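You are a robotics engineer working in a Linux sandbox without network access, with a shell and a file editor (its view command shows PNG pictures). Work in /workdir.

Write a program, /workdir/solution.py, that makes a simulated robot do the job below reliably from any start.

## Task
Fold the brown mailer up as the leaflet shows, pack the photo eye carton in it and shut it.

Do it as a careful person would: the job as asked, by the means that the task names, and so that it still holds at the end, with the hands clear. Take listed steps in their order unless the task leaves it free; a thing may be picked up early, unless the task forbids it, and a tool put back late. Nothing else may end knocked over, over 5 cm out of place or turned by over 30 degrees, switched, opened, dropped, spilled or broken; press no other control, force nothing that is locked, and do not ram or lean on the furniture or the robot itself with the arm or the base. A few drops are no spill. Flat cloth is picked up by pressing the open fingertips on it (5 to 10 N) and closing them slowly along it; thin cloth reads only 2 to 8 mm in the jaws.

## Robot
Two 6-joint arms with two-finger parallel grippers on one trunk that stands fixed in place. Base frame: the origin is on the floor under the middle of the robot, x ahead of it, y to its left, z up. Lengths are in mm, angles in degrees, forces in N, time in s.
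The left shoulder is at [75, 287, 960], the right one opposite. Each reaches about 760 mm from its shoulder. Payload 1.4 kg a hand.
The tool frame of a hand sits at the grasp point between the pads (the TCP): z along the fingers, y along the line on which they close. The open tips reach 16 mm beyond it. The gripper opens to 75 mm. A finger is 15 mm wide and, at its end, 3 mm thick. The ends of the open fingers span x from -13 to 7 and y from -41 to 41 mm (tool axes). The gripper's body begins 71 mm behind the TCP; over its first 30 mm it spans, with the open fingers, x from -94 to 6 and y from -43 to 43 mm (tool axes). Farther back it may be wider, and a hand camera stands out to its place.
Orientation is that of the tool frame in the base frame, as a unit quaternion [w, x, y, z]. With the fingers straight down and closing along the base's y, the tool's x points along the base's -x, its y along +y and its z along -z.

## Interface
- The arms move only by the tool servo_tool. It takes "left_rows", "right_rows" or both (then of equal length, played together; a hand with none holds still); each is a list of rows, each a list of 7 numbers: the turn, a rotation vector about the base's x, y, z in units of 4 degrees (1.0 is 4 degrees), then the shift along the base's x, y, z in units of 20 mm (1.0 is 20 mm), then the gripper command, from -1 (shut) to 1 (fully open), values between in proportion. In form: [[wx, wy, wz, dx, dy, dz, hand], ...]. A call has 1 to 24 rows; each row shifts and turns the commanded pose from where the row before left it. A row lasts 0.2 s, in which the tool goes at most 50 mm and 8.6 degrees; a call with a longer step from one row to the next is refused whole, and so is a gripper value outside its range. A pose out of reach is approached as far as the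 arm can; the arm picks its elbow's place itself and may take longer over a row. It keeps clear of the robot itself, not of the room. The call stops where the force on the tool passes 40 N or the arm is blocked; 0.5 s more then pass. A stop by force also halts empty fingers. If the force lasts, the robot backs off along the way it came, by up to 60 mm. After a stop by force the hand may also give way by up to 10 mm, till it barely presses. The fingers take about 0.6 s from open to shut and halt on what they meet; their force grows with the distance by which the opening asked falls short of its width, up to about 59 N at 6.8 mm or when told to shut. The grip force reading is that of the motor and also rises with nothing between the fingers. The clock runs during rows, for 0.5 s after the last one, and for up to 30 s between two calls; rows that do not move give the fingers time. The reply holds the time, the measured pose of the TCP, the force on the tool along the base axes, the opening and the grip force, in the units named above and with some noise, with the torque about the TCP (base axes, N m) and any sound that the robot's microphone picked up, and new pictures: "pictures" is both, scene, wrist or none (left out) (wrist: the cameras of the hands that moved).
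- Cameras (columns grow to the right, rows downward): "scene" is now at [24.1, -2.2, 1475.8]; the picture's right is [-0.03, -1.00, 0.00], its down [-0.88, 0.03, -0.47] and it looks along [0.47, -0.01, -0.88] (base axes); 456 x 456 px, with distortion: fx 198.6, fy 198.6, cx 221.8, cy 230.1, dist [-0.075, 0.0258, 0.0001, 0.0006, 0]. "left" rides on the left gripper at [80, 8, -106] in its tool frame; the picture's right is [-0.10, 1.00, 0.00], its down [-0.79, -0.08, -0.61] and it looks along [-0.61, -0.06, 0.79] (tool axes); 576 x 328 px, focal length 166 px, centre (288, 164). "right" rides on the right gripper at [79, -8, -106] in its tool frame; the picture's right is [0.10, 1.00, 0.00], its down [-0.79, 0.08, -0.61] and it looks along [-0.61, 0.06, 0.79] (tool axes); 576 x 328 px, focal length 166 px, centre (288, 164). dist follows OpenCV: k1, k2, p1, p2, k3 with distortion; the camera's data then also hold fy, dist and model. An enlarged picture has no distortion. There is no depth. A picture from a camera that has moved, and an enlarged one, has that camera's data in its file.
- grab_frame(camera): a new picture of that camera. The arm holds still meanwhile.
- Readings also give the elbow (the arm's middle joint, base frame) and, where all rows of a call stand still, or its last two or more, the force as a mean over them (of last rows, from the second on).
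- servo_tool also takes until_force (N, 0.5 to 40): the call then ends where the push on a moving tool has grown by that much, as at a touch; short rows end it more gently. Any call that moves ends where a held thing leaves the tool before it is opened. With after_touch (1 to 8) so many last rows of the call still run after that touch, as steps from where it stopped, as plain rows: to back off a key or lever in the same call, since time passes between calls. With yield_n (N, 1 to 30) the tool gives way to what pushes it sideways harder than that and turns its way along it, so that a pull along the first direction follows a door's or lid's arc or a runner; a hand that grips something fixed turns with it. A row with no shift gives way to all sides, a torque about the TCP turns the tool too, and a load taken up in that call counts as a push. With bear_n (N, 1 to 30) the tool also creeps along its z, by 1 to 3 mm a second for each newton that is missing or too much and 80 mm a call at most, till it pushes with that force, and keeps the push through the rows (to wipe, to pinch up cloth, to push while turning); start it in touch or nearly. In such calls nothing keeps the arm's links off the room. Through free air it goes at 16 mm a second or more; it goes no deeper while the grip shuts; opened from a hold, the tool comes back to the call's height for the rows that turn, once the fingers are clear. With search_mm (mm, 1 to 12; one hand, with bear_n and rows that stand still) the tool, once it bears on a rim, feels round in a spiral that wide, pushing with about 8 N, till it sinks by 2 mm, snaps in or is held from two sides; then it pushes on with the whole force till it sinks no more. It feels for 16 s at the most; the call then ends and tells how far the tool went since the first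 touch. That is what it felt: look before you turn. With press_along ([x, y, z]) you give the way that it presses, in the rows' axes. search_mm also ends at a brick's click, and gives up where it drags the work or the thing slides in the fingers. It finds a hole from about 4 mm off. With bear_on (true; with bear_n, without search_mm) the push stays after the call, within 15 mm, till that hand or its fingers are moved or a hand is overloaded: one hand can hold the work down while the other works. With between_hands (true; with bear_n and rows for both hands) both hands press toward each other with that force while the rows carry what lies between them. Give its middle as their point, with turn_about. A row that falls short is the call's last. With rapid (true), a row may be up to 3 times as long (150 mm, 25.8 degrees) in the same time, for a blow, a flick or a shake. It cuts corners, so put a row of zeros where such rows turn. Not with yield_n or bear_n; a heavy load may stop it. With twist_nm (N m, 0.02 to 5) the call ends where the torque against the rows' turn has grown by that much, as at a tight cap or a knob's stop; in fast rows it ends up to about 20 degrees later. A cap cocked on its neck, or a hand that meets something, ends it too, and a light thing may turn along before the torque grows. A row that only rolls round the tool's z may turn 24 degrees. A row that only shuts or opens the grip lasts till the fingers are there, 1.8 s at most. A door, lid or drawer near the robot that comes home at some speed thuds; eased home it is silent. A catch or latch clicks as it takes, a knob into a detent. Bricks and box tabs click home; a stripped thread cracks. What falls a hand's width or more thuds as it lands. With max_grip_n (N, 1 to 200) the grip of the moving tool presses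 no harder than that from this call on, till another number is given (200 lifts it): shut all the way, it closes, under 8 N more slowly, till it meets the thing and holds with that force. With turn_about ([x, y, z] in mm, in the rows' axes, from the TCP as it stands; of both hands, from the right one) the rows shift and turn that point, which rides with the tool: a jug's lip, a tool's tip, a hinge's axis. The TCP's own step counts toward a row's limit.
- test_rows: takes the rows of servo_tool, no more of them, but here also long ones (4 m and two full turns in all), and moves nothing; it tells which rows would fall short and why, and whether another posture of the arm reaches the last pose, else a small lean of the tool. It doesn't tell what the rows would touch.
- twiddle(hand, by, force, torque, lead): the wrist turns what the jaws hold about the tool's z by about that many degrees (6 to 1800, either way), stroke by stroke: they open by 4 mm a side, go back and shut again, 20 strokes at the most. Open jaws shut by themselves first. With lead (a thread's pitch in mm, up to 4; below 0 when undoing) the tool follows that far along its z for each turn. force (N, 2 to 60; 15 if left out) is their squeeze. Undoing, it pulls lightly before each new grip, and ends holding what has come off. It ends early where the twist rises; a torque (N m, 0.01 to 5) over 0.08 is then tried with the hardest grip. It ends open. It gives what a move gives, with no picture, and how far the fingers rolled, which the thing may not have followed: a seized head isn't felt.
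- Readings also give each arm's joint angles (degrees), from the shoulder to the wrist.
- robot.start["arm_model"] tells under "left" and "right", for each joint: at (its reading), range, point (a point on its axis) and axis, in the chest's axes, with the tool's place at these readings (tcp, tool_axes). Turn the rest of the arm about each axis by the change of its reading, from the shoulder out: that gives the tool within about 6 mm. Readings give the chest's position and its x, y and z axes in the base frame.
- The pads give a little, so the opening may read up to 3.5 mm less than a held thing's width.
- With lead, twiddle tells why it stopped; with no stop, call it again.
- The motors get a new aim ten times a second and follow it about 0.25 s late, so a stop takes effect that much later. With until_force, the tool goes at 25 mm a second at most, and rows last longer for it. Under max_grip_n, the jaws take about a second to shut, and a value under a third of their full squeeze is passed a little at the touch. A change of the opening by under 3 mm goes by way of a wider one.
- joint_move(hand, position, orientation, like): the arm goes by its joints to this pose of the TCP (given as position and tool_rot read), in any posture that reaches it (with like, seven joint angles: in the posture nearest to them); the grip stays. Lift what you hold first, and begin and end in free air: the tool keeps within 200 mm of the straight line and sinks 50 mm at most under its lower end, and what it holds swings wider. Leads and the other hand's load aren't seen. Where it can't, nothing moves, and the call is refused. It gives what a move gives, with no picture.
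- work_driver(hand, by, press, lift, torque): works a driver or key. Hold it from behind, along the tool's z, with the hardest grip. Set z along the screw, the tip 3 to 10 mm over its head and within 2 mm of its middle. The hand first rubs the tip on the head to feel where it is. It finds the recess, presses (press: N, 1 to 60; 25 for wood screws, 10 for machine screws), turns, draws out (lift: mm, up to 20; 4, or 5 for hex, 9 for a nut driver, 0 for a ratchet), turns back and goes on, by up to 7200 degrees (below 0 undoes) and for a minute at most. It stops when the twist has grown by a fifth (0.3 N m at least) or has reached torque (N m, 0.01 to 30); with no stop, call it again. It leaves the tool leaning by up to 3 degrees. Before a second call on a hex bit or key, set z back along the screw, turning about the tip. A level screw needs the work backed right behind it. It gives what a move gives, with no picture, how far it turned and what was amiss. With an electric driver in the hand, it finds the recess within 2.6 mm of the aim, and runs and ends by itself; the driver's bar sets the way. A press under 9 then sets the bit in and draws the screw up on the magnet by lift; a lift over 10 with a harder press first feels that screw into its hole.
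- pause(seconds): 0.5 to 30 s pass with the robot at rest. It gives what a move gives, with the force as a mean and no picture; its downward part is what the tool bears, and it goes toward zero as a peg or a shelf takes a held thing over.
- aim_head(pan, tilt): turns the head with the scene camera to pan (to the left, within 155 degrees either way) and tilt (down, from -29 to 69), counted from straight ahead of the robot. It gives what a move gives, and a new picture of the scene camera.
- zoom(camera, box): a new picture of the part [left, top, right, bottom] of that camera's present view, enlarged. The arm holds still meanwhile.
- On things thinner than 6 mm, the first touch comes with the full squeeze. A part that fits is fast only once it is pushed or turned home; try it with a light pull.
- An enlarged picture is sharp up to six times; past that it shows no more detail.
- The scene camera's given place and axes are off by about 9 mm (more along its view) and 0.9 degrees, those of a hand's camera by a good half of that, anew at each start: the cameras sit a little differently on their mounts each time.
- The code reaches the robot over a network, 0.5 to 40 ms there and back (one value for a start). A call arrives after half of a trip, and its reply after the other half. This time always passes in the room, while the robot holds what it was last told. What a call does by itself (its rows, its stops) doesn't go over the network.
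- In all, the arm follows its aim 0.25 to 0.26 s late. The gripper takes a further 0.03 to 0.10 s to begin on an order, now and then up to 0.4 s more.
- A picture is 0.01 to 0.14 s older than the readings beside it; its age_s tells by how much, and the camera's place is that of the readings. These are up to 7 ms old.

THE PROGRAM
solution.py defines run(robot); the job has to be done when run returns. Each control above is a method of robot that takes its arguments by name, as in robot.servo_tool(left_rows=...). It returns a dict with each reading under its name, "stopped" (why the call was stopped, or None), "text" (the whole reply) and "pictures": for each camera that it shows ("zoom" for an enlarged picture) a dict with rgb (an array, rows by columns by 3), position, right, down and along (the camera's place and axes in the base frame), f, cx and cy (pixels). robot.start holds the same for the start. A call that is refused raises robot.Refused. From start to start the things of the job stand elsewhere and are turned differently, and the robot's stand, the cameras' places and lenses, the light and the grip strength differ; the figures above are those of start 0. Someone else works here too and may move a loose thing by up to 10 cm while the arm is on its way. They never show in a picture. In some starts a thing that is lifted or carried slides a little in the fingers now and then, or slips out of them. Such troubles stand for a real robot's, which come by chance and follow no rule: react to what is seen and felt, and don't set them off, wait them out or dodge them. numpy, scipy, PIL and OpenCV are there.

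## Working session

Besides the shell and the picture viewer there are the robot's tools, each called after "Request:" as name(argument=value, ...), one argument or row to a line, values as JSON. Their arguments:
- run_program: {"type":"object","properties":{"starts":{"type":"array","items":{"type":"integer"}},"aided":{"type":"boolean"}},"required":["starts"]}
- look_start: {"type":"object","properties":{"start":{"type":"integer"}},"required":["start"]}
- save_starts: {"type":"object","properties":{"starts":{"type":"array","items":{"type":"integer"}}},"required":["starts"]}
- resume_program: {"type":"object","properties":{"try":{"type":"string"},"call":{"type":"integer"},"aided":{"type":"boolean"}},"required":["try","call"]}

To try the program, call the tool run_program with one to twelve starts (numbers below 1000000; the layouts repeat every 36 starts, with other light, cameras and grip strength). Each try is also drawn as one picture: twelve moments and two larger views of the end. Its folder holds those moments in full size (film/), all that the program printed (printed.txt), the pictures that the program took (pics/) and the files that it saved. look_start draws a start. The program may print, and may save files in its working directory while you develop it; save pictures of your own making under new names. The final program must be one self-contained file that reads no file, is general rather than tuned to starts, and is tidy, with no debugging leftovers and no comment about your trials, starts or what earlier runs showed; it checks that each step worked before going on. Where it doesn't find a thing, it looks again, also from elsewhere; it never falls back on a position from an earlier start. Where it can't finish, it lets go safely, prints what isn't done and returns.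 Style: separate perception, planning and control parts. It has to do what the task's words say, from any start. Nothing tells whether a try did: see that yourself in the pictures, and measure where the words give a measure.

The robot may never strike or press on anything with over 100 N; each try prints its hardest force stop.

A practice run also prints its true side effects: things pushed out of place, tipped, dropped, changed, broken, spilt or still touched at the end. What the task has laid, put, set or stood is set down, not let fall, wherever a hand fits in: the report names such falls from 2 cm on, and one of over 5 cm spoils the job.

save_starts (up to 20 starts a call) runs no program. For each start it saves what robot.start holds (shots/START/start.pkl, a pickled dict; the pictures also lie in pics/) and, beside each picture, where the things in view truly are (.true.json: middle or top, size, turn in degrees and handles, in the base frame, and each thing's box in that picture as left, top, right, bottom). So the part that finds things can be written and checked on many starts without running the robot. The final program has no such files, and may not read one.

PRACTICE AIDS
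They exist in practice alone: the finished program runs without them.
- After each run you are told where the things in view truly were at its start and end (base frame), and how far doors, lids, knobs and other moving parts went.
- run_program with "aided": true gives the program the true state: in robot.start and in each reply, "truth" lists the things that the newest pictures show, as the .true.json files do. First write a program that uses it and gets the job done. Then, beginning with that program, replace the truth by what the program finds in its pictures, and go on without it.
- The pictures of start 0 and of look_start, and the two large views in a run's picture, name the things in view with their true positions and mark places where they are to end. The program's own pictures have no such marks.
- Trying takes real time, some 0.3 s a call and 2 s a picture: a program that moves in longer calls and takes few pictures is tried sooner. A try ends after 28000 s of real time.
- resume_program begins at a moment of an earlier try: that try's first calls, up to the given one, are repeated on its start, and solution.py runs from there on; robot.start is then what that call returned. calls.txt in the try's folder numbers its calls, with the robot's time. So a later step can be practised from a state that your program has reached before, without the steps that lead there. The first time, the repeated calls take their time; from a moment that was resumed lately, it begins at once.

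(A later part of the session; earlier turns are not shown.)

```bash
cd /workdir && cat src/h_job.py
```

```text
# ----------------------------------------------------------------------------------- the job

WORK_AREA = vec(470, 40, TABLE)
GLANCES = (0, 62), (25, 55), (-25, 55)
CREASE_SCAN = {'ear': (-45, 115), 'outer': (0, 100), 'wing': (0, 130), 'flap': (-10, 110), 'lid': (-30, 95),
               'back': (0, 140), 'front': (0, 140), 'top': (0, 110), 'inner': (0, 110)}


def require(condition, complaint):
    if not condition:
        raise Failure(complaint)


class Job:
    """The steps of the job. Each one checks its result and can be begun anew with parked hands."""

    def __init__(self, robot):
        self.hands = Hands(robot)
        self.eyes = Eyes(robot, self.hands)
        self.mailer = self.carton = self.planner = self.places = None
        self.holder = self.grip = self.leaning_hand = None
        self.left_to_do = [
            ('find the mailer and the carton', 'survey'), ('learn where the hands are', 'calibrate'),
            ('make room for the work', 'make_room'), ('crease the front and back walls', 'crease_walls'),
            ('stand the back wall up', 'raise_back'), ('stand the front wall up', 'raise_front'),
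            *[(f'{text} on the {hand}', step, hand) for hand in HANDS
              for text, step in (('fold the ears in', 'tuck_ears'), ('lock the side wall', 'lock_side'))],
            ('pack the carton', 'pack'), *[(f'fold the {hand} wing', 'fold_wing', hand) for hand in HANDS],
            ('fold the flap', 'fold_flap'), ('shut the lid', 'shut_lid')]

    def work(self):
        while self.left_to_do:
            self.attempt(*self.left_to_do[0])
            self.left_to_do.pop(0)

    def attempt(self, text, step, *arguments, tries=4):
        for count in range(tries):
            try:
                if count and self.mailer:
                    self.look(search=True)
                return getattr(self, step)(*arguments)
            except Failure as failure:
                print(f'Trouble in the step "{text}": {failure}.')
                self.withdraw()
        raise Failure(text)

    def withdraw(self):
        """Let go of everything and park both hands."""
        for hand in sorted(HANDS, key=lambda hand: hand in (self.holder, self.leaning_hand)):
            for _ in range(3):
                try:
                    self.hands.back_off(hand)
                    self.hands.park(hand)
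                    break
                except Failure:
                    continue
        self.holder = self.leaning_hand = None

    def play(self, *strokes):
        self.hands.play(placed(chain(*strokes), self.mailer.place))

    def own_tip(self, hand):
        return self.mailer.place.local(self.hands.tip(hand)) * vec(SIGN[hand], 1, 1)

    # Looking

    def look(self, expected=None, doubtful=(), search=False):
        """Measure the mailer anew, starting from the expected angles; doubtful creases are scanned."""
        start = self.mailer.bent(expected or {})
        spreads = {name: 8.0 if name in (expected or ()) or name in doubtful else 2.5
                   for name in ('back', 'lid', 'front', *start.angles, *doubtful)}
        for search in (True,) if search else (False, True):
            view = self.eyes.scene(start.points(), 140 if search else 30)
            mailer = search_mailer(view, start, 130, np.arange(-45, 46, 5)) if search else start
            for name in doubtful:
                mailer = scan_crease(view, mailer, name, np.arange(*CREASE_SCAN[name.split()[-1]], 5.0))
            mailer, share = fit_mailer(view, mailer, spreads)
            if share > 0.55:
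                break
        require(share > 0.35, 'the mailer does not look as it should')
        self.mailer = mailer

    def find_blank(self):
        wide = self.eyes.scene(WORK_AREA[None], 520)
        mailer = search_mailer(wide, Mailer(Place(*WORK_AREA[:2], 0), {}), 330, np.arange(-180, 180, 5))
        close = self.eyes.scene(mailer.points(), 45)
        mailer, _ = fit_mailer(close, mailer, {})
        found = locate_camera(close, mailer.place, vec(12, 12, 12, 0.9, 0.9, 0.9))
        if found:
            self.eyes.learn(found[0])
            self.mailer = mailer
        return found

    def find_carton(self, floor=0.0):
        """Find the yellow carton: where it was, then on the whole table, then with the head turned."""
        home = self.hands.reply['head pan, tilt']
        for glance in ('near', 'wide', *GLANCES[1:]):
            if glance in GLANCES:
                self.eyes.aim(*glance)
            near = glance == 'near' and self.carton
            view = self.eyes.scene(self.carton.corners(), 130) if near else self.eyes.scene(WORK_AREA[None], 620)
            carton, miss = find_carton(view, view.yellow, floor)
            if carton and (not near or miss > 2.5):
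                view = self.eyes.scene(carton.corners(), 70)
                carton, miss = find_carton(view, view.yellow, floor)
            if glance in GLANCES:
                self.eyes.aim(*home)
            if miss < 6:
                self.carton = carton
                return
        raise Failure('the photo eye carton is not to be seen')

    def survey(self):
        self.hands.park(*HANDS)
        for glance in (None, *GLANCES):
            if glance:
                self.eyes.aim(*glance)
            if self.find_blank():
                break
        require(self.mailer, 'the mailer is not to be seen')
        wide = self.eyes.scene(self.mailer.place.world([(0, 0, 0)]) + vec(110, -60, 0), 470)
        edge, (green, _) = find_edge(wide, self.mailer.place), find_carton(wide, wide.green)
        require(edge, 'the edge of the table is not to be seen')
        self.planner = Planner(self.hands.arms, edge, find_leaflet(wide, self.mailer, edge), [green] if green else [])
        self.find_carton()

    def calibrate(self, chosen=slice(None)):
        """Fit each arm's errors to what its camera sees of the flat blank."""
        for hand, arm in self.hands.arms.items():
            place, sightings = self.mailer.place, []
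            for goal in list(self.planner.lookouts(hand, place))[chosen]:
                self.hands.play([stroke(hand, goal, speed=35, spin=7), stroke(hand, goal)])
                view, mount = self.eyes.wrist(hand)
                found = locate_camera(view, place, vec(15, 15, 15, 4, 4, 4))
                if found:
                    weight = np.linalg.inv(np.linalg.cholesky(found[1] + np.diag(vec(0.5, 0.5, 0.4, 0.09, 0.09, 0.08) ** 2)))
                    sightings.append(Sighting(self.hands.joints(hand), self.hands.lead(hand), mount, view.position,
                                              view.rot, weight))
                    arm.learn(arm.sightings + sightings)
            self.hands.play([stroke(hand, raised(self.hands.goal[hand], 70), speed=35)])
            self.hands.park(hand)
            self.look()
            unmoved = np.abs(self.mailer.place.values() - place.values()).max() < 2.5
            arm.sightings += sightings if unmoved else []
            arm.learn(arm.sightings)
            require(len(arm.sightings) >= 4, 'the hand did not get enough views of the blank')

    # Sliding and holding

    def slide_carton(self, target):
        start = self.carton.place
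        outline = self.carton._replace(place=Place(0, 0, 0)).shell() - TABLE * EZ
        route = self.planner.route(outline, start, target)
        hand, approach, strokes = self.planner.slide(route, [(0, 0, self.carton.size[2])], 24, 6)
        self.hands.play(approach)
        view, _ = self.eyes.wrist(hand)
        seen, _ = find_carton(view, view.yellow)
        if seen and np.linalg.norm(seen.place.origin - start.origin) < 15:
            self.hands.play(strokes)
        else:
            self.hands.play([stroke(hand, raised(self.hands.goal[hand], 60))])
        self.hands.park(hand)
        self.find_carton()

    def make_room(self):
        """Plan the places of the work, and slide the carton aside if it is in their way."""
        for _ in range(3):
            self.places, margin = self.planner.places(self.mailer.place, [self.carton])
            if margin > 0.75:
                return
            places, better = self.planner.places(self.mailer.place, [])
            if better < margin + 0.2:
                return
            shapes = [self.mailer] + [Mailer(places[name], stage.angles) for name, stage in self.planner.stages.items()]
            self.slide_carton(self.planner.spare_spot(self.carton, np.vstack([shape.points(RIM[::3]) for shape in shapes])))
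        self.places, _ = self.planner.places(self.mailer.place, [self.carton])

    def slide_to_edge(self):
        """Slide the blank till its front wall overhangs the table."""
        target = self.places['scoop']
        for _ in range(6):
            start = self.mailer.place
            rim = self.planner.edge.beyond(start.world((SCOOP_GRIP.x, -109.3, 0)))
            if abs(rim + OVERHANG) < 7 and np.abs((start.values() - target.values()) * vec(1, 1, 4)).max() < 18:
                return
            route = self.planner.route(card_points(self.mailer.angles, RIM[::4]), start, target, [self.carton])
            spots = [(x, y, 3) for x, y in ((0, 25), (-40, 25), (40, 25), (0, -15))]
            hand, approach, strokes = self.planner.slide(route, spots, 70, 8, [self.carton])
            self.hands.play(approach)
            self.look()
            if np.linalg.norm(self.mailer.place.origin - start.origin) < 12:
                self.hands.play(strokes)
                self.mailer = self.mailer._replace(place=target)
            else:
                self.hands.play([stroke(hand, raised(self.hands.goal[hand], 60))])
            self.hands.park(hand)
            self.look(search=True)
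        raise Failure('the blank does not slide to the edge')

    def check_grip(self):
        """Make sure that the holder still pinches the front wall, and note where."""
        rot, shift = panel_poses(self.mailer.angles)['front']
        x, y, z = (self.own_tip(self.holder) - shift) @ rot
        require(0.8 < self.hands.opening(self.holder) < 5 and abs(z) < 8 and -104 < y < -66,
                'the front wall is not between the fingers')
        self.grip = self.grip._replace(x=x, y=y)

    def let_go(self):
        hand = self.holder or self.leaning_hand
        if hand:
            self.play(leave_front(hand, self.grip, self.mailer.angle('front')) if self.holder else leave_wall(hand))
            self.holder = self.leaning_hand = None
            self.hands.park(hand)

    def pinch_front(self, hand, stage):
        """Get the front wall between the fingers; a flat one is scooped up at the table's edge."""
        self.let_go()
        self.look()
        self.grip, angle = SCOOP_GRIP if stage == 'walls' else HOLD_GRIP[hand], self.mailer.angle('front')
        if angle < 38:
            self.slide_to_edge()
            if abs(self.mailer.angle('back')) + abs(angle) < 5:
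                self.calibrate(slice(1, None, 2))
                self.slide_to_edge()
            self.holder = hand
            self.play(scoop_front())
            self.look({'front': 55}, ['front'])
        else:
            self.holder, end = hand, 90 if angle > 70 else angle
            self.play(take_front(hand, self.grip, angle), [stroke(hand, front_grip(self.grip, end, 6))])
            self.look({'front': end})
        self.check_grip()

    def bring(self, stage, hand):
        """Hold the mailer by its front wall at the place of a stage."""
        if self.holder != hand:
            self.pinch_front(hand, stage)
        start, target = self.mailer.place, self.places[stage]
        if np.abs((start.values() - target.values()) * vec(1, 1, 3)).max() > 14:
            self.hands.park(OTHER[hand])
            self.hands.play(carry(hand, self.grip, 55 if self.mailer.angle('front') < 70 else 90, start, target))
            self.mailer = self.mailer._replace(place=target)
            self.look()
            self.check_grip()

    def lean_on(self, hand):
        """Hold the tray by a side wall at its last place."""
        if self.leaning_hand != hand:
            self.let_go()
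            self.hands.park(*HANDS)
            self.look()
            self.leaning_hand = hand
            self.play(hold_wall(hand))
            self.look()
            require(abs(self.own_tip(hand)[2] - 56) < 7, 'the hand has missed the side wall')

    # Folding

    def crease_walls(self):
        self.bring('walls', 'right')
        self.play(pitch_floor(self.grip))
        self.look({'front': 70, 'back': 30}, ['back'])
        require(self.mailer.angle('back') > 15, 'the back wall is not creased')
        self.check_grip()

    def raise_back(self):
        self.bring('walls', 'right')
        self.play(push_back_over(self.grip, self.mailer.angle('back')))
        self.play(crush_back(self.grip, self.own_tip('left')))
        self.look({'front': 92, 'back': 85, 'left back ear': -20, 'right back ear': -20}, ['back'])
        require(self.mailer.angle('back') > 72, 'the back wall does not stand')
        self.check_grip()

    def raise_front(self):
        self.bring('walls', 'right')
        self.play(push_front_over(self.grip))
        self.holder = None
        self.play(crush_front(self.own_tip('right')))
        self.hands.park(*HANDS)
        self.look({'front': 85, 'left front ear': -20, 'right front ear': -20}, ['front'])
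        require(self.mailer.angle('front') > 70, 'the front wall does not stand')

    def tuck_ears(self, hand):
        ears = [f'{hand} {wall} ear' for wall in ('front', 'back')]
        self.bring(hand, OTHER[hand])
        self.play(fold_ears(hand))
        self.look({ear: 80 for ear in ears}, ears)
        require(min(map(self.mailer.angle, ears)) > 55, 'an ear sticks out')
        self.check_grip()

    def lock_side(self, hand):
        outer = f'{hand} outer'
        self.bring(hand, OTHER[hand])
        self.play(roll_box(self.holder, self.grip))
        self.look({outer: 25}, [outer])
        self.check_grip()
        require(self.mailer.angle(outer) > 12, 'the side wall is not creased')
        self.play(stand_lid_up(hand) if hand == 'left' else (), raise_side(hand), roll_side_in(hand))
        clicks = self.hands.clicks
        for opening, force in ((8, 10), (8, 16), (7, 18), (9, 18)):
            self.play(squeeze_side(hand, opening))
            if self.hands.opening(hand) < 11.5:
                self.play(press_tabs_home(hand, opening, force))
            if self.hands.clicks > clicks:
                break
            self.play(ease_side(hand, opening))
        self.play(leave_side(hand))
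        self.look({**shut_side(hand), 'back': 85}, [outer])
        require(self.hands.clicks > clicks and self.mailer.angle(outer) > 80, 'the tabs have not clicked home')

    # Packing and shutting

    def carton_is_packed(self):
        view = self.eyes.scene(self.mailer.points(), 30)
        carton, miss = find_carton(view, view.yellow, 2 * HALF)
        return carton and miss < 8 and (np.abs(self.mailer.place.local(carton.corners()))[:, :2] < (92, 62)).all()

    def pack(self):
        if self.holder:
            self.bring('lid', self.holder)
            self.let_go()
        self.hands.park(*HANDS)
        self.look()
        if self.carton_is_packed():
            return
        self.find_carton()
        for _ in range(5):
            grip, drop, margin = self.planner.transfer(self.carton, self.mailer)
            if margin < 0.3:
                self.slide_carton(self.planner.spare_spot(self.carton, self.mailer.points(RIM[::3]), 470))
                continue
            self.hands.play([stroke('right', raised(grip, 70), speed=30, spin=8, settle=3)])
            view, _ = self.eyes.wrist('right')
            seen, miss = find_carton(view, view.yellow)
            if miss < 4 and np.linalg.norm(seen.place.origin - self.carton.place.origin) < 12:
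                break
            self.hands.park('right')
            self.find_carton()
        else:
            raise Failure('the hand does not get at the carton')
        width = self.carton.size[1]
        grip = moved(grip, *(seen.place.origin - self.carton.place.origin))
        for item in chain(grip_carton(grip, width), bring_carton(grip, drop, width, self.mailer)):
            self.hands.play([item])
            require(self.hands.opening('right') > width - 4.5, 'the carton is not between the fingers')
        self.hands.play(set_carton_down(drop, width, self.mailer))
        self.hands.park('right')
        self.look()
        require(self.carton_is_packed(), 'the carton does not lie in the tray')

    def lid_angles(self):
        return {name: self.mailer.angle(name) for name in ('back', 'lid')}

    def fold_wing(self, hand):
        wing = f'{hand} wing'
        self.lean_on(OTHER[hand])
        self.look(doubtful=[wing])
        if self.mailer.angle(wing) < 25:
            self.play(bend_wing(hand, self.lid_angles()))
        self.play(crush_wing(hand, self.lid_angles(), max(self.mailer.angle(wing), 47)))
        self.hands.park(hand)
        self.look({wing: 92}, [wing])
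        require(self.mailer.angle(wing) > 72, 'the wing sticks out')

    def fold_flap(self):
        self.lean_on('left')
        self.play(bend_flap('right', self.lid_angles(), max(self.mailer.angle('flap'), 0)))
        self.hands.park('right')
        self.look({'flap': 53}, ['flap'])
        require(self.mailer.angle('flap') > 35, 'the flap is not creased')

    def shut_lid(self):
        def now():
            return to_own(self.hands.anchor('right'), self.mailer.place, 'right')

        self.lean_on('left')
        self.play(lower_lid('right', sum(self.lid_angles().values()) - 90, self.mailer.angle('flap')))
        self.play(enter_flap('right', now()))
        self.play(press_lid('right', now()))
        self.hands.park('right')
        self.let_go()
        self.look({'back': 90, 'lid': 90, 'flap': 92}, ['lid'])
        require(sum(self.lid_angles().values()) > 174, 'the lid does not stay shut')


def run(robot):
    job = Job(robot)
    try:
        job.work()
        print('The mailer is folded, packed and shut.')
    except (Failure, robot.Refused) as trouble:
        job.withdraw()
        print(f'Gave up ({trouble}). Not done:', '; '.join(step[0] for step in job.left_to_do))
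```

```bash
cd /workdir && sed -n 1,280p src/e_strokes.py
```

```text
# ---------------------------------------------------------------------- planning: the strokes
# Strokes are written in the mailer's frame as for the right hand. The left hand plays them
# mirrored, so that x points to each hand's own side. A lean is the tool's tilt toward x, its
# tilt toward y and the heading of its own x.

Goal = namedtuple('Goal', 'tip rot opening force')
Stroke = namedtuple('Stroke', 'paths speed spin settle track')
Grip = namedtuple('Grip', 'x y slant side')   # a pinch on the front wall
SCOOP_GRIP = Grip(62, -82, 15, -1)
HOLD_GRIP = {'left': Grip(48, -82, 36, 1), 'right': Grip(62, -82, 36, 1)}
LID_HINGE = vec(12, 55.3, 54.4)
TUCK_SLANT = 33


def stroke(hand, *goals, speed=20, spin=6, settle=None, track=None):
    return Stroke({hand: goals}, speed, spin, settle, track)


def load(force=(0, 0, 0), moment=(0, 0, 0), arm=(0, 0, 0)):
    return np.r_[force, moment + np.cross(arm, force)].astype(float)


def leaning(toward_x, toward_y, heading):
    back = unit(vec(sin(toward_x) / cos(toward_x), sin(toward_y) / cos(toward_y), 1))
    tilt = turn(unit(np.cross(EZ, back)), np.degrees(np.arccos(min(back[2], 1))))
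    return tilt @ axes(-EZ, vec(cos(heading), sin(heading), 0))


def at(tip, lean, opening=0, force=(0, 0, 0)):
    return Goal(vec(*tip), leaning(*lean), opening, load(force))


def on_panel(name, angles, spot):
    rot, shift = panel_poses(angles)[name]
    return shift + rot @ vec(*spot)


def pinch(name, angles, spot, slant, side, opening=0):
    """The fingers on both faces of a panel, slanting away from its outward direction."""
    rot, shift = panel_poses(angles)[name]
    outward = vec(*PANELS[name].outward, 0)
    along = np.cross(EZ, outward)
    back, across = outward * cos(slant) + along * sin(slant), along * cos(slant) - outward * sin(slant)
    return Goal(shift + rot @ vec(*spot, 0), rot @ axes(-back, across * side), opening, NO_FORCE)


def moved(goal, *shift):
    return goal._replace(tip=goal.tip + vec(*shift))


def drawn_back(goal, distance):
    return goal._replace(tip=goal.tip - goal.rot[:, 2] * distance)


def partway(start, end, share):
    return Goal(start.tip + (end.tip - start.tip) * share, blend(start.rot, end.rot, share),
                start.opening + (end.opening - start.opening) * share, start.force + (end.force - start.force) * share)


def swung(goal, rot, pivot):
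    return goal._replace(tip=pivot + rot @ (goal.tip - pivot), rot=rot @ goal.rot)


def mirror(goal):
    flip = vec(-1, 1, 1)
    return Goal(flip * goal.tip, flip[:, None] * goal.rot * vec(1, -1, 1), goal.opening, goal.force * np.r_[flip, -flip])


def to_world(goal, place, hand):
    goal = goal if hand == 'right' else mirror(goal)
    return Goal(place.world(goal.tip), place.rot @ goal.rot, goal.opening, (goal.force.reshape(2, 3) @ place.rot.T).ravel())


def to_own(goal, place, hand):
    goal = Goal(place.local(goal.tip), place.rot.T @ goal.rot, goal.opening, (goal.force.reshape(2, 3) @ place.rot).ravel())
    return goal if hand == 'right' else mirror(goal)


def placed(strokes, place):
    for item in strokes:
        yield item._replace(paths={hand: [to_world(goal, place, hand) for goal in goals]
                                   for hand, goals in item.paths.items()})


def hand_gap(goal, points):
    """About how far each point is from the fingers, the gripper's body and the camera."""
    x, y, z = ((points - goal.tip) @ goal.rot).T
    depth, aside = -z, np.abs(y) - goal.opening / 2
    finger = np.max([-depth, depth - 90, x - 7, 0.71 * (-x - 8 - depth), -aside, 0.95 * (aside - 3 - 0.32 * depth)], 0)
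    body = np.max([85 - depth, depth - 190, x - 7, -x - 94, np.abs(y) - 48], 0)
    camera = np.max([np.abs(depth - 130) - 18, -x, x - 100, np.abs(y) - 22], 0)
    return np.min([finger, body, camera], 0)


def hold_down(hand, spot, lean, force=18, height=80):
    yield stroke(hand, at((*spot, height), lean), at((*spot, 14), lean), speed=25, settle=2)
    yield stroke(hand, at((*spot, 2), lean), speed=6)
    yield stroke(hand, at((*spot, 2), lean, 0, (0, 0, -force)))


def let_up(hand, spot, lean):
    yield stroke(hand, at((*spot, 2), lean), at((*spot, 12), lean))


def front_grip(grip, angle, down=0, opening=0, back=0):
    goal = pinch('front', {'front': angle}, (grip.x, grip.y - back), grip.slant, grip.side, opening)
    return goal._replace(force=load((0, 0, -down)))


def take_front(hand, grip, angle):
    yield stroke(hand, front_grip(grip, angle, 0, 40, 60), front_grip(grip, angle, 0, 40, 40), settle=2)
    yield stroke(hand, front_grip(grip, angle, 0, 40), speed=10)
    yield stroke(hand, front_grip(grip, angle))


def leave_front(hand, grip, angle=90):
    yield stroke(hand, front_grip(grip, angle), front_grip(grip, angle, 0, 24))
    above = front_grip(grip, angle, 0, 24, 45)
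    yield stroke(hand, above, moved(above, 30, 0, 20))


def carry(hand, grip, angle, start, end):
    """Slide the mailer by its front wall; these strokes are in the base frame."""
    goal = moved(front_grip(grip, angle), 0, 0, 4)
    yield stroke(hand, *[to_world(goal, between(start, end, s), hand) for s in np.linspace(0, 1, 5)], speed=8, spin=3)
    yield stroke(hand, to_world(front_grip(grip, angle, 6), end, hand), speed=3)


SCOOP_HOLD = (30, -30), (22, 8, 0)
PITCH_HOLD = (40, 86), (27, 25, 25)
FLOOR_HOLD = (55, 16), (22, -6, 0)


def scoop_front(grip=SCOOP_GRIP, tilt=35):
    """Put a finger under the front wall where it overhangs the table, raise it and pinch it."""
    down, inward = vec(0, sin(tilt), -cos(tilt)), vec(0, cos(tilt), sin(tilt))

    def under(angle, depth, opening, force=0.0, gap=0):
        rim = on_panel('front', {'front': angle}, (grip.x, -109.3 - gap, -HALF))
        return Goal(rim + down * depth + inward * opening / 2, front_grip(grip, 90 - tilt).rot, opening,
                    load(force * (inward + 0.3 * vec(0, sin(angle), cos(angle)))))

    yield from hold_down('left', *SCOOP_HOLD)
    yield stroke('right', under(0, -60, 75, gap=12), under(0, -10, 75, gap=12), speed=35, settle=1.5)
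    yield stroke('right', under(0, 18, 75, gap=10), under(0, 18, 75), speed=6)
    rise = [under(*row) for row in ((6, 18, 75, 1.3), (12, 18, 75, 2.5), (20, 19, 75, 3), (28, 20, 70, 3),
                                    (36, 22, 60, 3), (45, 25, 45, 3), (53, 30, 24, 3.5))]
    yield stroke('right', *rise, speed=5)
    yield stroke('right', front_grip(grip, 55, 0, 10, -3)._replace(force=0.6 * rise[-1].force),
                 *[front_grip(grip, 55, back=-3)] * 3)
    yield from let_up('left', *SCOOP_HOLD)
    yield stroke('left', at((40, 0, 60), SCOOP_HOLD[1]), at((130, 70, 90), (30, 10, 10)), speed=25)


def pitch_floor(grip, top=88):
    """Break the back crease: the left hand holds the back wall flat while the right stands the floor up."""
    def pitched(front, pitch, down=0.0, peak=0):
        rot, pivot = turn(EX, -pitch), vec(0, 56.5, HALF)
        goal = swung(front_grip(grip, front), rot, pivot)
        moment, hinge = crease_moment('front', front, 55), pivot + rot @ vec(62, -113, 0)
        lift = (crease_moment('back', pitch, peak) - moment + 14 * cos(pitch)) / 113
        return goal._replace(force=load(rot @ vec(0, down, lift), -moment * EX, hinge - goal.tip))

    yield from hold_down('left', *PITCH_HOLD, height=50)
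    yield stroke('right', *[pitched(55 - 0.8 * p, p, 1.5) for p in (5, 15, 30, 45, 60, 75, top)], speed=10)
    yield stroke('right', pitched(0, 70, 1, top), pitched(20, 46, 1, top), speed=15)
    yield from let_up('left', *PITCH_HOLD)
    yield stroke('left', at((150, 90, 100), (35, 10, 25)), speed=25)
    yield stroke('right', *[pitched(*row)._replace(force=NO_FORCE) for row in ((30, 35), (43, 20), (55, 5))],
                 front_grip(grip, 62, 2), front_grip(grip, 70, 5), speed=12)


BACK_ROWS = np.array([row for row in np.vstack([RIM[:, :3], GRID]) if hangs_on(NAMES[int(row[0])], 'back')])
WALL_LEANS = {'back': ((18, 22, -35), (5, 2, -30)), 'front': ((20, -20, -40), (22, -10, -25))}


def clear_of_back(goal, angle, way):
    """The goal, shifted along a way till the hand just clears the back wall and the lid."""
    points = card_points({'back': angle}, BACK_ROWS, -HALF)
    for _ in range(90):
        if hand_gap(goal, points).min() >= -0.3:
            break
        goal = moved(goal, *way)
    return goal


def behind_back(angle, radius, lean, moment):
    push = moment / radius * vec(0, -sin(angle) - 0.35 * cos(angle), cos(angle) - 0.35 * sin(angle))
    goal = at(on_panel('back', {'back': angle}, (68, 56.5 + radius, -4.5)), lean, 0, push)
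    return clear_of_back(goal, angle, (0, sin(angle), -cos(angle)))


def against_holder(grip, rows):
    """The left hand goes through goals while the right, on the front wall, takes up their push."""
    holds = []
    for goal, angle in rows:
        hold, push = front_grip(grip, angle, 6), mirror(goal)
        holds.append(hold._replace(force=hold.force - load(push.force[:3] * LEVEL, arm=(push.tip - hold.tip) * LEVEL)))
    return Stroke({'left': [goal for goal, _ in rows], 'right': holds}, 10, 6, None, None)


def push_back_over(grip, start):
    """Reach under the lid and push the back wall up and over the floor."""
    def under(angle, depth, toward_y, force=0.5):
        tip = 74, 46 + 154 * cos(angle), HALF + 154 * sin(angle) - depth
        return clear_of_back(at(tip, (36, toward_y, -85), 0, (0, -force, 0)), angle, EY)

    start = np.clip(start, 22, 68)
    entry = moved(under(start, 40, -4, 0), 0, 20, 0)
    way = [moved(entry, 100, -60, 105), moved(entry, 75, -10, 70), moved(entry, 45, 0, 20), entry]
    yield Stroke({'left': way, 'right': [front_grip(grip, 92, 6)]}, 20, 6, None, None)
    rows = [(start, 40, -4)] + [row for row in ((42, 38, -2), (55, 36, 0), (68, 36, 8)) if row[0] > start + 3]
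    yield against_holder(grip, [(under(*row), 92) for row in rows])
    for rows in (((76, 95, (35, 26, -70), 80, 92), (82, 66, (33, 38, -50), 110, 92), (95, 52, (32, 42, -35), 150, 88)),
                 ((108, 48, (28, 38, -35), 170, 75), (120, 47, (24, 32, -35), 170, 60), (134, 47, (18, 22, -35), 185, 52))):
        yield against_holder(grip, [(behind_back(*row[:4]), row[4]) for row in rows])


def crush_wall(hand, wall, tip, meanwhile=()):
    """Press a wall that lies over the floor nearly flat, so that it will spring back to upright."""
    way, (first, second) = PANELS[wall].outward[1], WALL_LEANS[wall]
    arm = tip[1] * way - 56.5, tip[2] - HALF
    radius = np.hypot(*arm)

    def press(angle, force, lean=second, inward=0.2):
        spot = tip[0], way * (56.5 + radius * cos(angle)), HALF + radius * sin(angle)
        return at(spot, lean, 0, (0, -way * force * inward, -force))

    yield stroke(hand, press(bearing(arm) + 4, 8, first, 0.15), speed=5)
    yield from meanwhile
    yield stroke(hand, press(138, 12, first), press(141, 14), speed=5, spin=3)
    yield stroke(hand, press(147, 20), press(160, 32), press(160, 32), speed=5)
    yield stroke(hand, press(143, 8, inward=0.1), press(138, 7, first, 0.1), speed=5, spin=3)


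def crush_back(grip, tip):
    """The right hand makes room while the back wall is crushed, and holds again as it comes up."""
    away = [front_grip(grip, 48, 0, 30, -2), front_grip(grip, 48, 0, 30, 34)]
    away.append(moved(away[1], 110, 25, 20))
    yield stroke('right', against_holder(grip, [(behind_back(134, 47, (18, 22, -35), 185), 48)]).paths['right'][0])
    yield from crush_wall('left', 'back', tip, [stroke('right', *away)])
    yield stroke('right', *away[::-1], speed=15)
    yield stroke('right', front_grip(grip, 48))
    yield stroke('right', front_grip(grip, 48, 6))
    rows = ((130, 47, (18, 22, -35), 90, 48), (118, 48, (24, 26, -40), 60, 55), (104, 50, (28, 28, -55), 30, 70),
            (90, 56, (33, 22, -72), 0, 85), (76, 60, (36, 22, -80), 0, 92))
    yield against_holder(grip, [(behind_back(*row[:4]), row[4]) for row in rows])
    yield stroke('left', at((160, 95, 80), (30, 15, -80)), at((150, 5, 125), (20, 0, -70)))


def before_front(angle, force=0.0, radius=45, gap=5):
    tip = on_panel('front', {'front': angle}, (58, -56.5 - radius, -gap))
    return at(tip, WALL_LEANS['front'][0], 0, (0, force * sin(angle), force * cos(angle)))


def push_front_over(grip):
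    yield stroke('left', at((90, 14, 100), FLOOR_HOLD[1]))
    yield from hold_down('left', *FLOOR_HOLD, force=28, height=65)
    yield stroke('right', front_grip(grip, 100), spin=5)
    yield stroke('right', front_grip(grip, 58))
    yield stroke('right', front_grip(grip, 58, 0, 20), front_grip(grip, 58, 0, 20, 45))
    yield stroke('right', before_front(58, 0, 85, 25), before_front(58, 0, 45, 20), speed=15, settle=1.5)
    yield stroke('right', before_front(75, 1), before_front(100, 2.2), speed=6)
    yield stroke('right', before_front(120, 3.4), before_front(133, 4, gap=3), speed=6)


def crush_front(tip):
    yield from crush_wall('right', 'front', tip)
    yield stroke('right', before_front(120, 1), before_front(100), before_front(88, gap=12),
                 before_front(88, 0, 80, 12), speed=8)
    yield from let_up('left', *FLOOR_HOLD)
    yield stroke('left', at((62, 0, 75), FLOOR_HOLD[1]), at((150, 0, 90), FLOOR_HOLD[1]))


BEHIND, BEFORE, BESIDE = (42, 0, -80), (27, 8, 10), (38, 0, 0)


def fold_ears(hand, height=25):
```

```bash
cd /workdir && sed -n 281,525p src/e_strokes.py
```

```text
    """Bend each ear in with a fingertip, then push both far in with the open fingers."""
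    def ear(way, angle, lean, radius=42, gap=9):
        return at((90 + radius * cos(angle) + gap * sin(angle),
                   way * (56.5 - radius * sin(angle) + gap * cos(angle)), height), lean)

    def both(x, opening, force=0.0):
        return at((x, 0, height), BESIDE, opening, (-force, 0, 0.2 * force))

    yield stroke(hand, at((175, 50, 70), BEHIND), at((170, 105, 40), BEHIND), at((133, 105, height), BEHIND),
                 speed=25, settle=2.5)
    yield stroke(hand, *[ear(1, a, BEHIND, r) for a, r in ((0, 44), (30, 42), (60, 40), (85, 38))], speed=8)
    yield stroke(hand, at((150, 0, height + 15), BEHIND), at((150, -45, 62), BEFORE), at((140, -84, 50), BEFORE),
                 at((130, -84, height), BEFORE))
    yield stroke(hand, *[ear(-1, a, BEFORE, r, gap) for a, r, gap in ((0, 44, 6), (30, 42, 7), (60, 40, 9), (85, 38, 11))],
                 speed=8)
    yield stroke(hand, both(155, 0), both(155, 75), settle=2)
    yield stroke(hand, both(125, 75, 1.5), both(103, 62, 4.5), speed=7)
    yield stroke(hand, both(85, 68, 4), both(66, 75, 2.5), speed=7)
    yield stroke(hand, both(100, 66), both(135, 66), speed=10)
    yield stroke(hand, at((255, 30, 110), (30, 10, -90)), speed=25)


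def roll_box(holder, grip, top=52):
    """Break the crease of the far side wall by rolling the box onto it."""
    pivot = vec(-93, 0, HALF)

    def rolled(angle):
        goal = swung(front_grip(grip, 90), turn(EY, -angle), pivot)
        return goal._replace(force=load(-EZ, -110 * EY, pivot - goal.tip))

    yield stroke(holder, *[rolled(top * s) for s in (0.1, 0.25, 0.5, 0.75, 1)], speed=10)
    yield stroke(holder, *[rolled(top * s) for s in (0.75, 0.5, 0.25)], front_grip(grip, 90, 2),
                 front_grip(grip, 90, 8), speed=12)


def stand_lid_up(hand):
    """Nudge the lid's wing from behind, for the back wall sags when its ear is folded."""
    yield stroke(hand, *[at(tip, BEHIND) for tip in ((190, 60, 110), (170, 150, 110), (108, 150, 112))], speed=25)
    yield stroke(hand, at((108, 50, 112), BEHIND), speed=12)
    yield stroke(hand, at((108, 85, 112), BEHIND), speed=6)
    yield stroke(hand, at((165, 85, 105), BEHIND))


def raise_side(hand):
    def behind(angle, lean, y=8, radius=94):
        return at((93 + radius * cos(angle) + 5 * sin(angle), y, HALF + radius * sin(angle) - 5 * cos(angle)), lean)

    under = 45, 10, -98
    yield stroke(hand, at((228, 8, 80), under), at((218, 8, 15), under), settle=2.5)
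    yield stroke(hand, at((186, 8, 20), under), at((180, 8, 40), under), speed=10)
    yield stroke(hand, behind(38, under, radius=90), behind(55, (43, 8, -98)), behind(75, (35, 2, -96)),
                 behind(90, (22, -5, -95), 0), speed=10)


def astride(x, z, opening, down=0.0, inward=0.0):
    """The fingers on both sides of a side wall, the inner one at x."""
    return at((x + opening / 2, -6, z), (0, -17, -90), opening, (-inward, 0, -down))


def roll_side_in(hand):
    """Push the inner wall over the ears and down while the outer finger keeps the outer wall up."""
    def over(angle, lean):
        return at((93 - 36 * sin(angle) + 5 * cos(angle), -4, 54.5 + 36 * cos(angle) + 5 * sin(angle)), lean)

    yield stroke(hand, over(25, (15, -10, -92)), over(50, (8, -14, -90)), over(70, (0, -17, -90)), speed=8)
    yield stroke(hand, astride(60, 66, 38, 3, 2), astride(54, 60, 44, 3), speed=6)
    yield stroke(hand, astride(57, 46, 40, 3), astride(62, 37, 34, 2), speed=5)
    yield stroke(hand, astride(68, 29, 28, 2), speed=4)


def squeeze_side(hand, opening):
    yield stroke(hand, astride(75, 19, 20, 3), speed=4)
    yield stroke(hand, *[astride(89.5 - opening / 2, 26, opening, -1)] * 2, speed=2)


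def press_tabs_home(hand, opening, force):
    yield stroke(hand, astride(89.5 - opening / 2, 12, opening, force), speed=3)


def ease_side(hand, opening):
    yield stroke(hand, astride(89.5 - opening / 2, 22, opening))
    yield stroke(hand, astride(75, 26, 20))


def leave_side(hand):
    yield stroke(hand, astride(72, 20, 35))
    yield stroke(hand, astride(72, 90, 35), at((200, -10, 125), (20, -10, -85), 35))


WALL_HOLD = 33, -5, -90


def hold_wall(hand, force=20):
    """Hold the tray down by the top of a side wall."""
    yield stroke(hand, at((180, -20, 130), WALL_HOLD), at((135, -20, 110), WALL_HOLD), at((90.5, 0, 66), WALL_HOLD), settle=1)
    yield stroke(hand, at((90.5, 0, 57), WALL_HOLD), speed=4)
    yield stroke(hand, at((90.5, 0, 57), WALL_HOLD, 0, (0, 0, -force)))


def leave_wall(hand):
    yield stroke(hand, at((90.5, 0, 57), WALL_HOLD), at((90.5, 0, 70), WALL_HOLD), speed=8)
    yield stroke(hand, at((135, -20, 110), WALL_HOLD), at((180, -20, 130), WALL_HOLD))


def bend_wing(hand, lid, top=95):
    """Pinch the wing and turn it forward."""
    axis = -panel_poses(lid)['lid'][0][:, 1] * crease_length('right wing')

    def held(angle, opening=0, back=0, moment=0.0):
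        goal = pinch('right wing', {**lid, 'right wing': angle}, (109.4, 178), 45, -1, opening)
        return drawn_back(goal, back)._replace(force=load(moment=axis * moment))

    yield stroke(hand, moved(held(0, 50, 30), 45, 0, 0), held(0, 50, 30), speed=25, settle=2)
    yield stroke(hand, held(0, 50), speed=10)
    yield stroke(hand, held(0))
    yield stroke(hand, held(15, moment=1), held(30, moment=0.6),
                 *[held(a, moment=0.45) for a in np.linspace(30, top, 8)[1:]], speed=5, spin=4)
    rest = 0.58 * top
    yield stroke(hand, *[held(a) for a in np.linspace(top, rest, 4)[1:]])
    yield stroke(hand, held(rest, 16), held(rest, 16, 45), speed=12)


def crush_wing(hand, lid, rest=47):
    """Straddle lid and wing and squeeze them flat, so that the wing will spring back to square."""
    rot = panel_poses(lid)['lid'][0]

    def around(angle, force=0.0, radius=35, out=0, gap=16, width=None):
        opening = (width or radius * sin(angle)) + gap
        goal = pinch('lid', lid, (92.4 + radius * cos(angle) + out, 178), -45, -1, opening)
        return Goal(goal.tip + rot[:, 2] * (opening / 2 - gap), goal.rot, opening,
                    load(rot @ vec(-sin(angle), 0, cos(angle)) * 0.65 * force))

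    start = min(rest - 10, 70)
    yield stroke(hand, moved(around(start, out=22), 0, 0, 12), around(start, out=22), settle=2)
    yield stroke(hand, around(start), around((start + 90) / 2, 1.5, 33), around(90, 2.5, 32), speed=6)
    yield stroke(hand, around(115, 3, 33, gap=14), around(135, 3, 36, gap=9), speed=6)
    yield stroke(hand, around(150, 1, 36, gap=4), *[around(180, 0, 30, gap=1.5, width=6)._replace(opening=3)] * 2, speed=4)
    yield stroke(hand, around(150, gap=6), around(130, gap=10), around(110), around(90), around(70), speed=6)
    yield stroke(hand, around(70, out=35), speed=15)


def bend_flap(hand, lid, start=0, tool=68, back=-52, fore=10):
    """Pinch the flap, turn it forward, and swing the lid back beneath it to fold it further."""
    def held(tilt, turned, opening=0, out=0, moment=0.0, pull=0.0):
        angles = {'back': lid['back'], 'lid': tilt + 90 - lid['back'], 'flap': turned - tilt}
        goal = drawn_back(pinch('flap', angles, (12, 245.7), -38, -1, opening), out)
        return goal._replace(force=load((0, pull * cos(tilt), pull * sin(tilt)), 154 * moment * EX))

    tilt = lid['back'] + lid['lid'] - 90
    first = tilt + start
    yield stroke(hand, moved(held(tilt, first, 56, 10), 110, 0, 0), held(tilt, first, 56, 10), settle=2)
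    yield stroke(hand, held(tilt, first, 56), speed=10)
    yield stroke(hand, held(tilt, first))
    turns = [held(tilt, t, moment=1 if t < 20 else 0.5) for t in (15, 30, 43, 55, tool) if t > first or t == tool]
    yield stroke(hand, *turns, speed=5, spin=4)
    yield stroke(hand, held(tilt - 14, tool, moment=0.5, pull=2),
                 *[held(t, tool, moment=0.6, pull=1.5) for t in np.linspace(-28, back, 3)], speed=6)
    yield stroke(hand, *[held(t, tool, moment=0.3) for t in np.linspace(back, fore, 6)[1:]], speed=8)
    yield stroke(hand, held(0, 60))
    yield stroke(hand, held(0, 60, 20), held(0, 60, 20, 45), speed=12)


def over_lid(rear, tilt, opening, force=(0, 0, 0)):
    """The open hand across lid and flap, with its rear finger on this spot of the lid."""
    rot = turn(EX, tilt)
    return Goal(rear + rot @ vec(0, -opening / 2, 7 * sin(TUCK_SLANT)),
                rot @ axes(-vec(sin(TUCK_SLANT), 0, cos(TUCK_SLANT)), EX), opening, load(force))


def lower_lid(hand, start, flap):
    """Bring the lid down with the rear finger and curl the flap under it with the front one."""
    def lid_frame(tilt, back=91):
        rot, shift = panel_poses({'back': back, 'lid': tilt + 90 - back})['lid']
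        return rot, shift + rot @ vec(LID_HINGE[0], 218.7, 0)

    def pushing(tilt, hand_tilt=0, force=0.0, back=91):
        rot, crease = lid_frame(tilt, back)
        return over_lid(crease + rot @ vec(0, -33, -HALF), hand_tilt, 75, rot[:, 2] * force)

    def curling(tilt, angle, rear, radius, inward):
        rot, crease = lid_frame(tilt)
        rear = crease + rot @ vec(0, -rear, -HALF)
        span = rear - crease - rot @ turn(EX, angle) @ vec(0, radius, -HALF)
        return over_lid(rear, bearing(span[1:]), np.linalg.norm(span), (0, inward, -0.8))

    first = pushing(np.clip(start, 0, 45), back=85)
    yield stroke(hand, moved(first, 0, 10, 50), moved(first, 0, 8, 0), settle=1.5)
    rows = (10, 0, 0.3), (20, 0, 0.5), (35, 0, 0.8), (47, -2, 1), (58, -5, 1)
    for row in rows:
        if row[0] > min(start, 45):
            yield stroke(hand, pushing(*row), track=7 if row[0] < 40 else 5)
    yield stroke(hand, curling(58, min(flap, 70), 33, 37, 0), curling(58, 75, 34, 36, 0.3), curling(59, 92, 35, 35, 0.8),
                 curling(60, 110, 36, 35, 1), track=4)


def lid_hold(goal):
    """For a hand across the lid: the lid's tilt, the rear finger's radius and the hand's tilt."""
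    hand_tilt = bearing(-goal.rot[1:, 1])
    arm = goal.tip - over_lid(LID_HINGE, hand_tilt, goal.opening).tip
    return bearing((arm[2], -arm[1])) + 1.2, np.hypot(*arm[1:]), hand_tilt


def on_lid(tilt, radius, hand_tilt, opening, force):
    return over_lid(LID_HINGE + radius * vec(0, -sin(tilt - 1.2), cos(tilt - 1.2)), hand_tilt, opening,
                    force * vec(0, -cos(tilt), -sin(tilt)))


def enter_flap(hand, now, end=71):
    tilt, radius, hand_tilt = lid_hold(now)
    yield stroke(hand, *[on_lid(tilt + (end - tilt) * s, radius, hand_tilt + (end - tilt) * s, now.opening, 1.2)
                         for s in (0.5, 1)], track=3)


def press_lid(hand, now):
    tilt, radius, hand_tilt = lid_hold(now)
    yield stroke(hand, on_lid(tilt + 1, radius, hand_tilt - 8, now.opening + 8, 1.3),
                 on_lid(tilt + 3, radius, hand_tilt - 20, now.opening + 22, 1.5), on_lid(tilt + 7, radius, 2, 68, 1.5),
                 on_lid(86, radius, 0, 68, 2), on_lid(93, radius, 0, 68, 3), track=4)
    shut = on_lid(90, radius, 0, 68, 0)
    yield stroke(hand, shut, moved(shut, 0, 0, 20), speed=4)
    yield stroke(hand, moved(shut, 40, 0, 80), moved(shut, 170, 0, 90))


def raised(goal, height, opening=None):
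    return moved(goal, 0, 0, height)._replace(opening=goal.opening if opening is None else opening)


def grip_carton(grip, width):
    yield stroke('right', raised(grip, 35), settle=2)
    yield stroke('right', grip, speed=8)
    yield stroke('right', *[raised(grip, 0, width - 6)] * 2)


def bring_carton(grip, drop, width, mailer):
    """Carry the carton low over the table, over the side wall and down to just above the floor."""
    beside = moved(drop, *(mailer.place.world((190, -10, 0)) - drop.tip) * LEVEL)
    opening = width - 6
    yield stroke('right', raised(grip, 40, opening), raised(beside, 45, opening), raised(beside, 66, opening), speed=15)
    yield stroke('right', raised(drop, 66, opening), raised(drop, 14, opening), speed=15, settle=2)


def set_carton_down(drop, width, mailer):
    yield stroke('right', raised(drop, 0, width - 6)._replace(force=load(-4 * EZ)), speed=4)
    yield stroke('right', raised(drop, 1))
    yield stroke('right', raised(drop, 75), moved(raised(drop, 90), *(60 * mailer.place.rot[:, 0])), speed=15)
```

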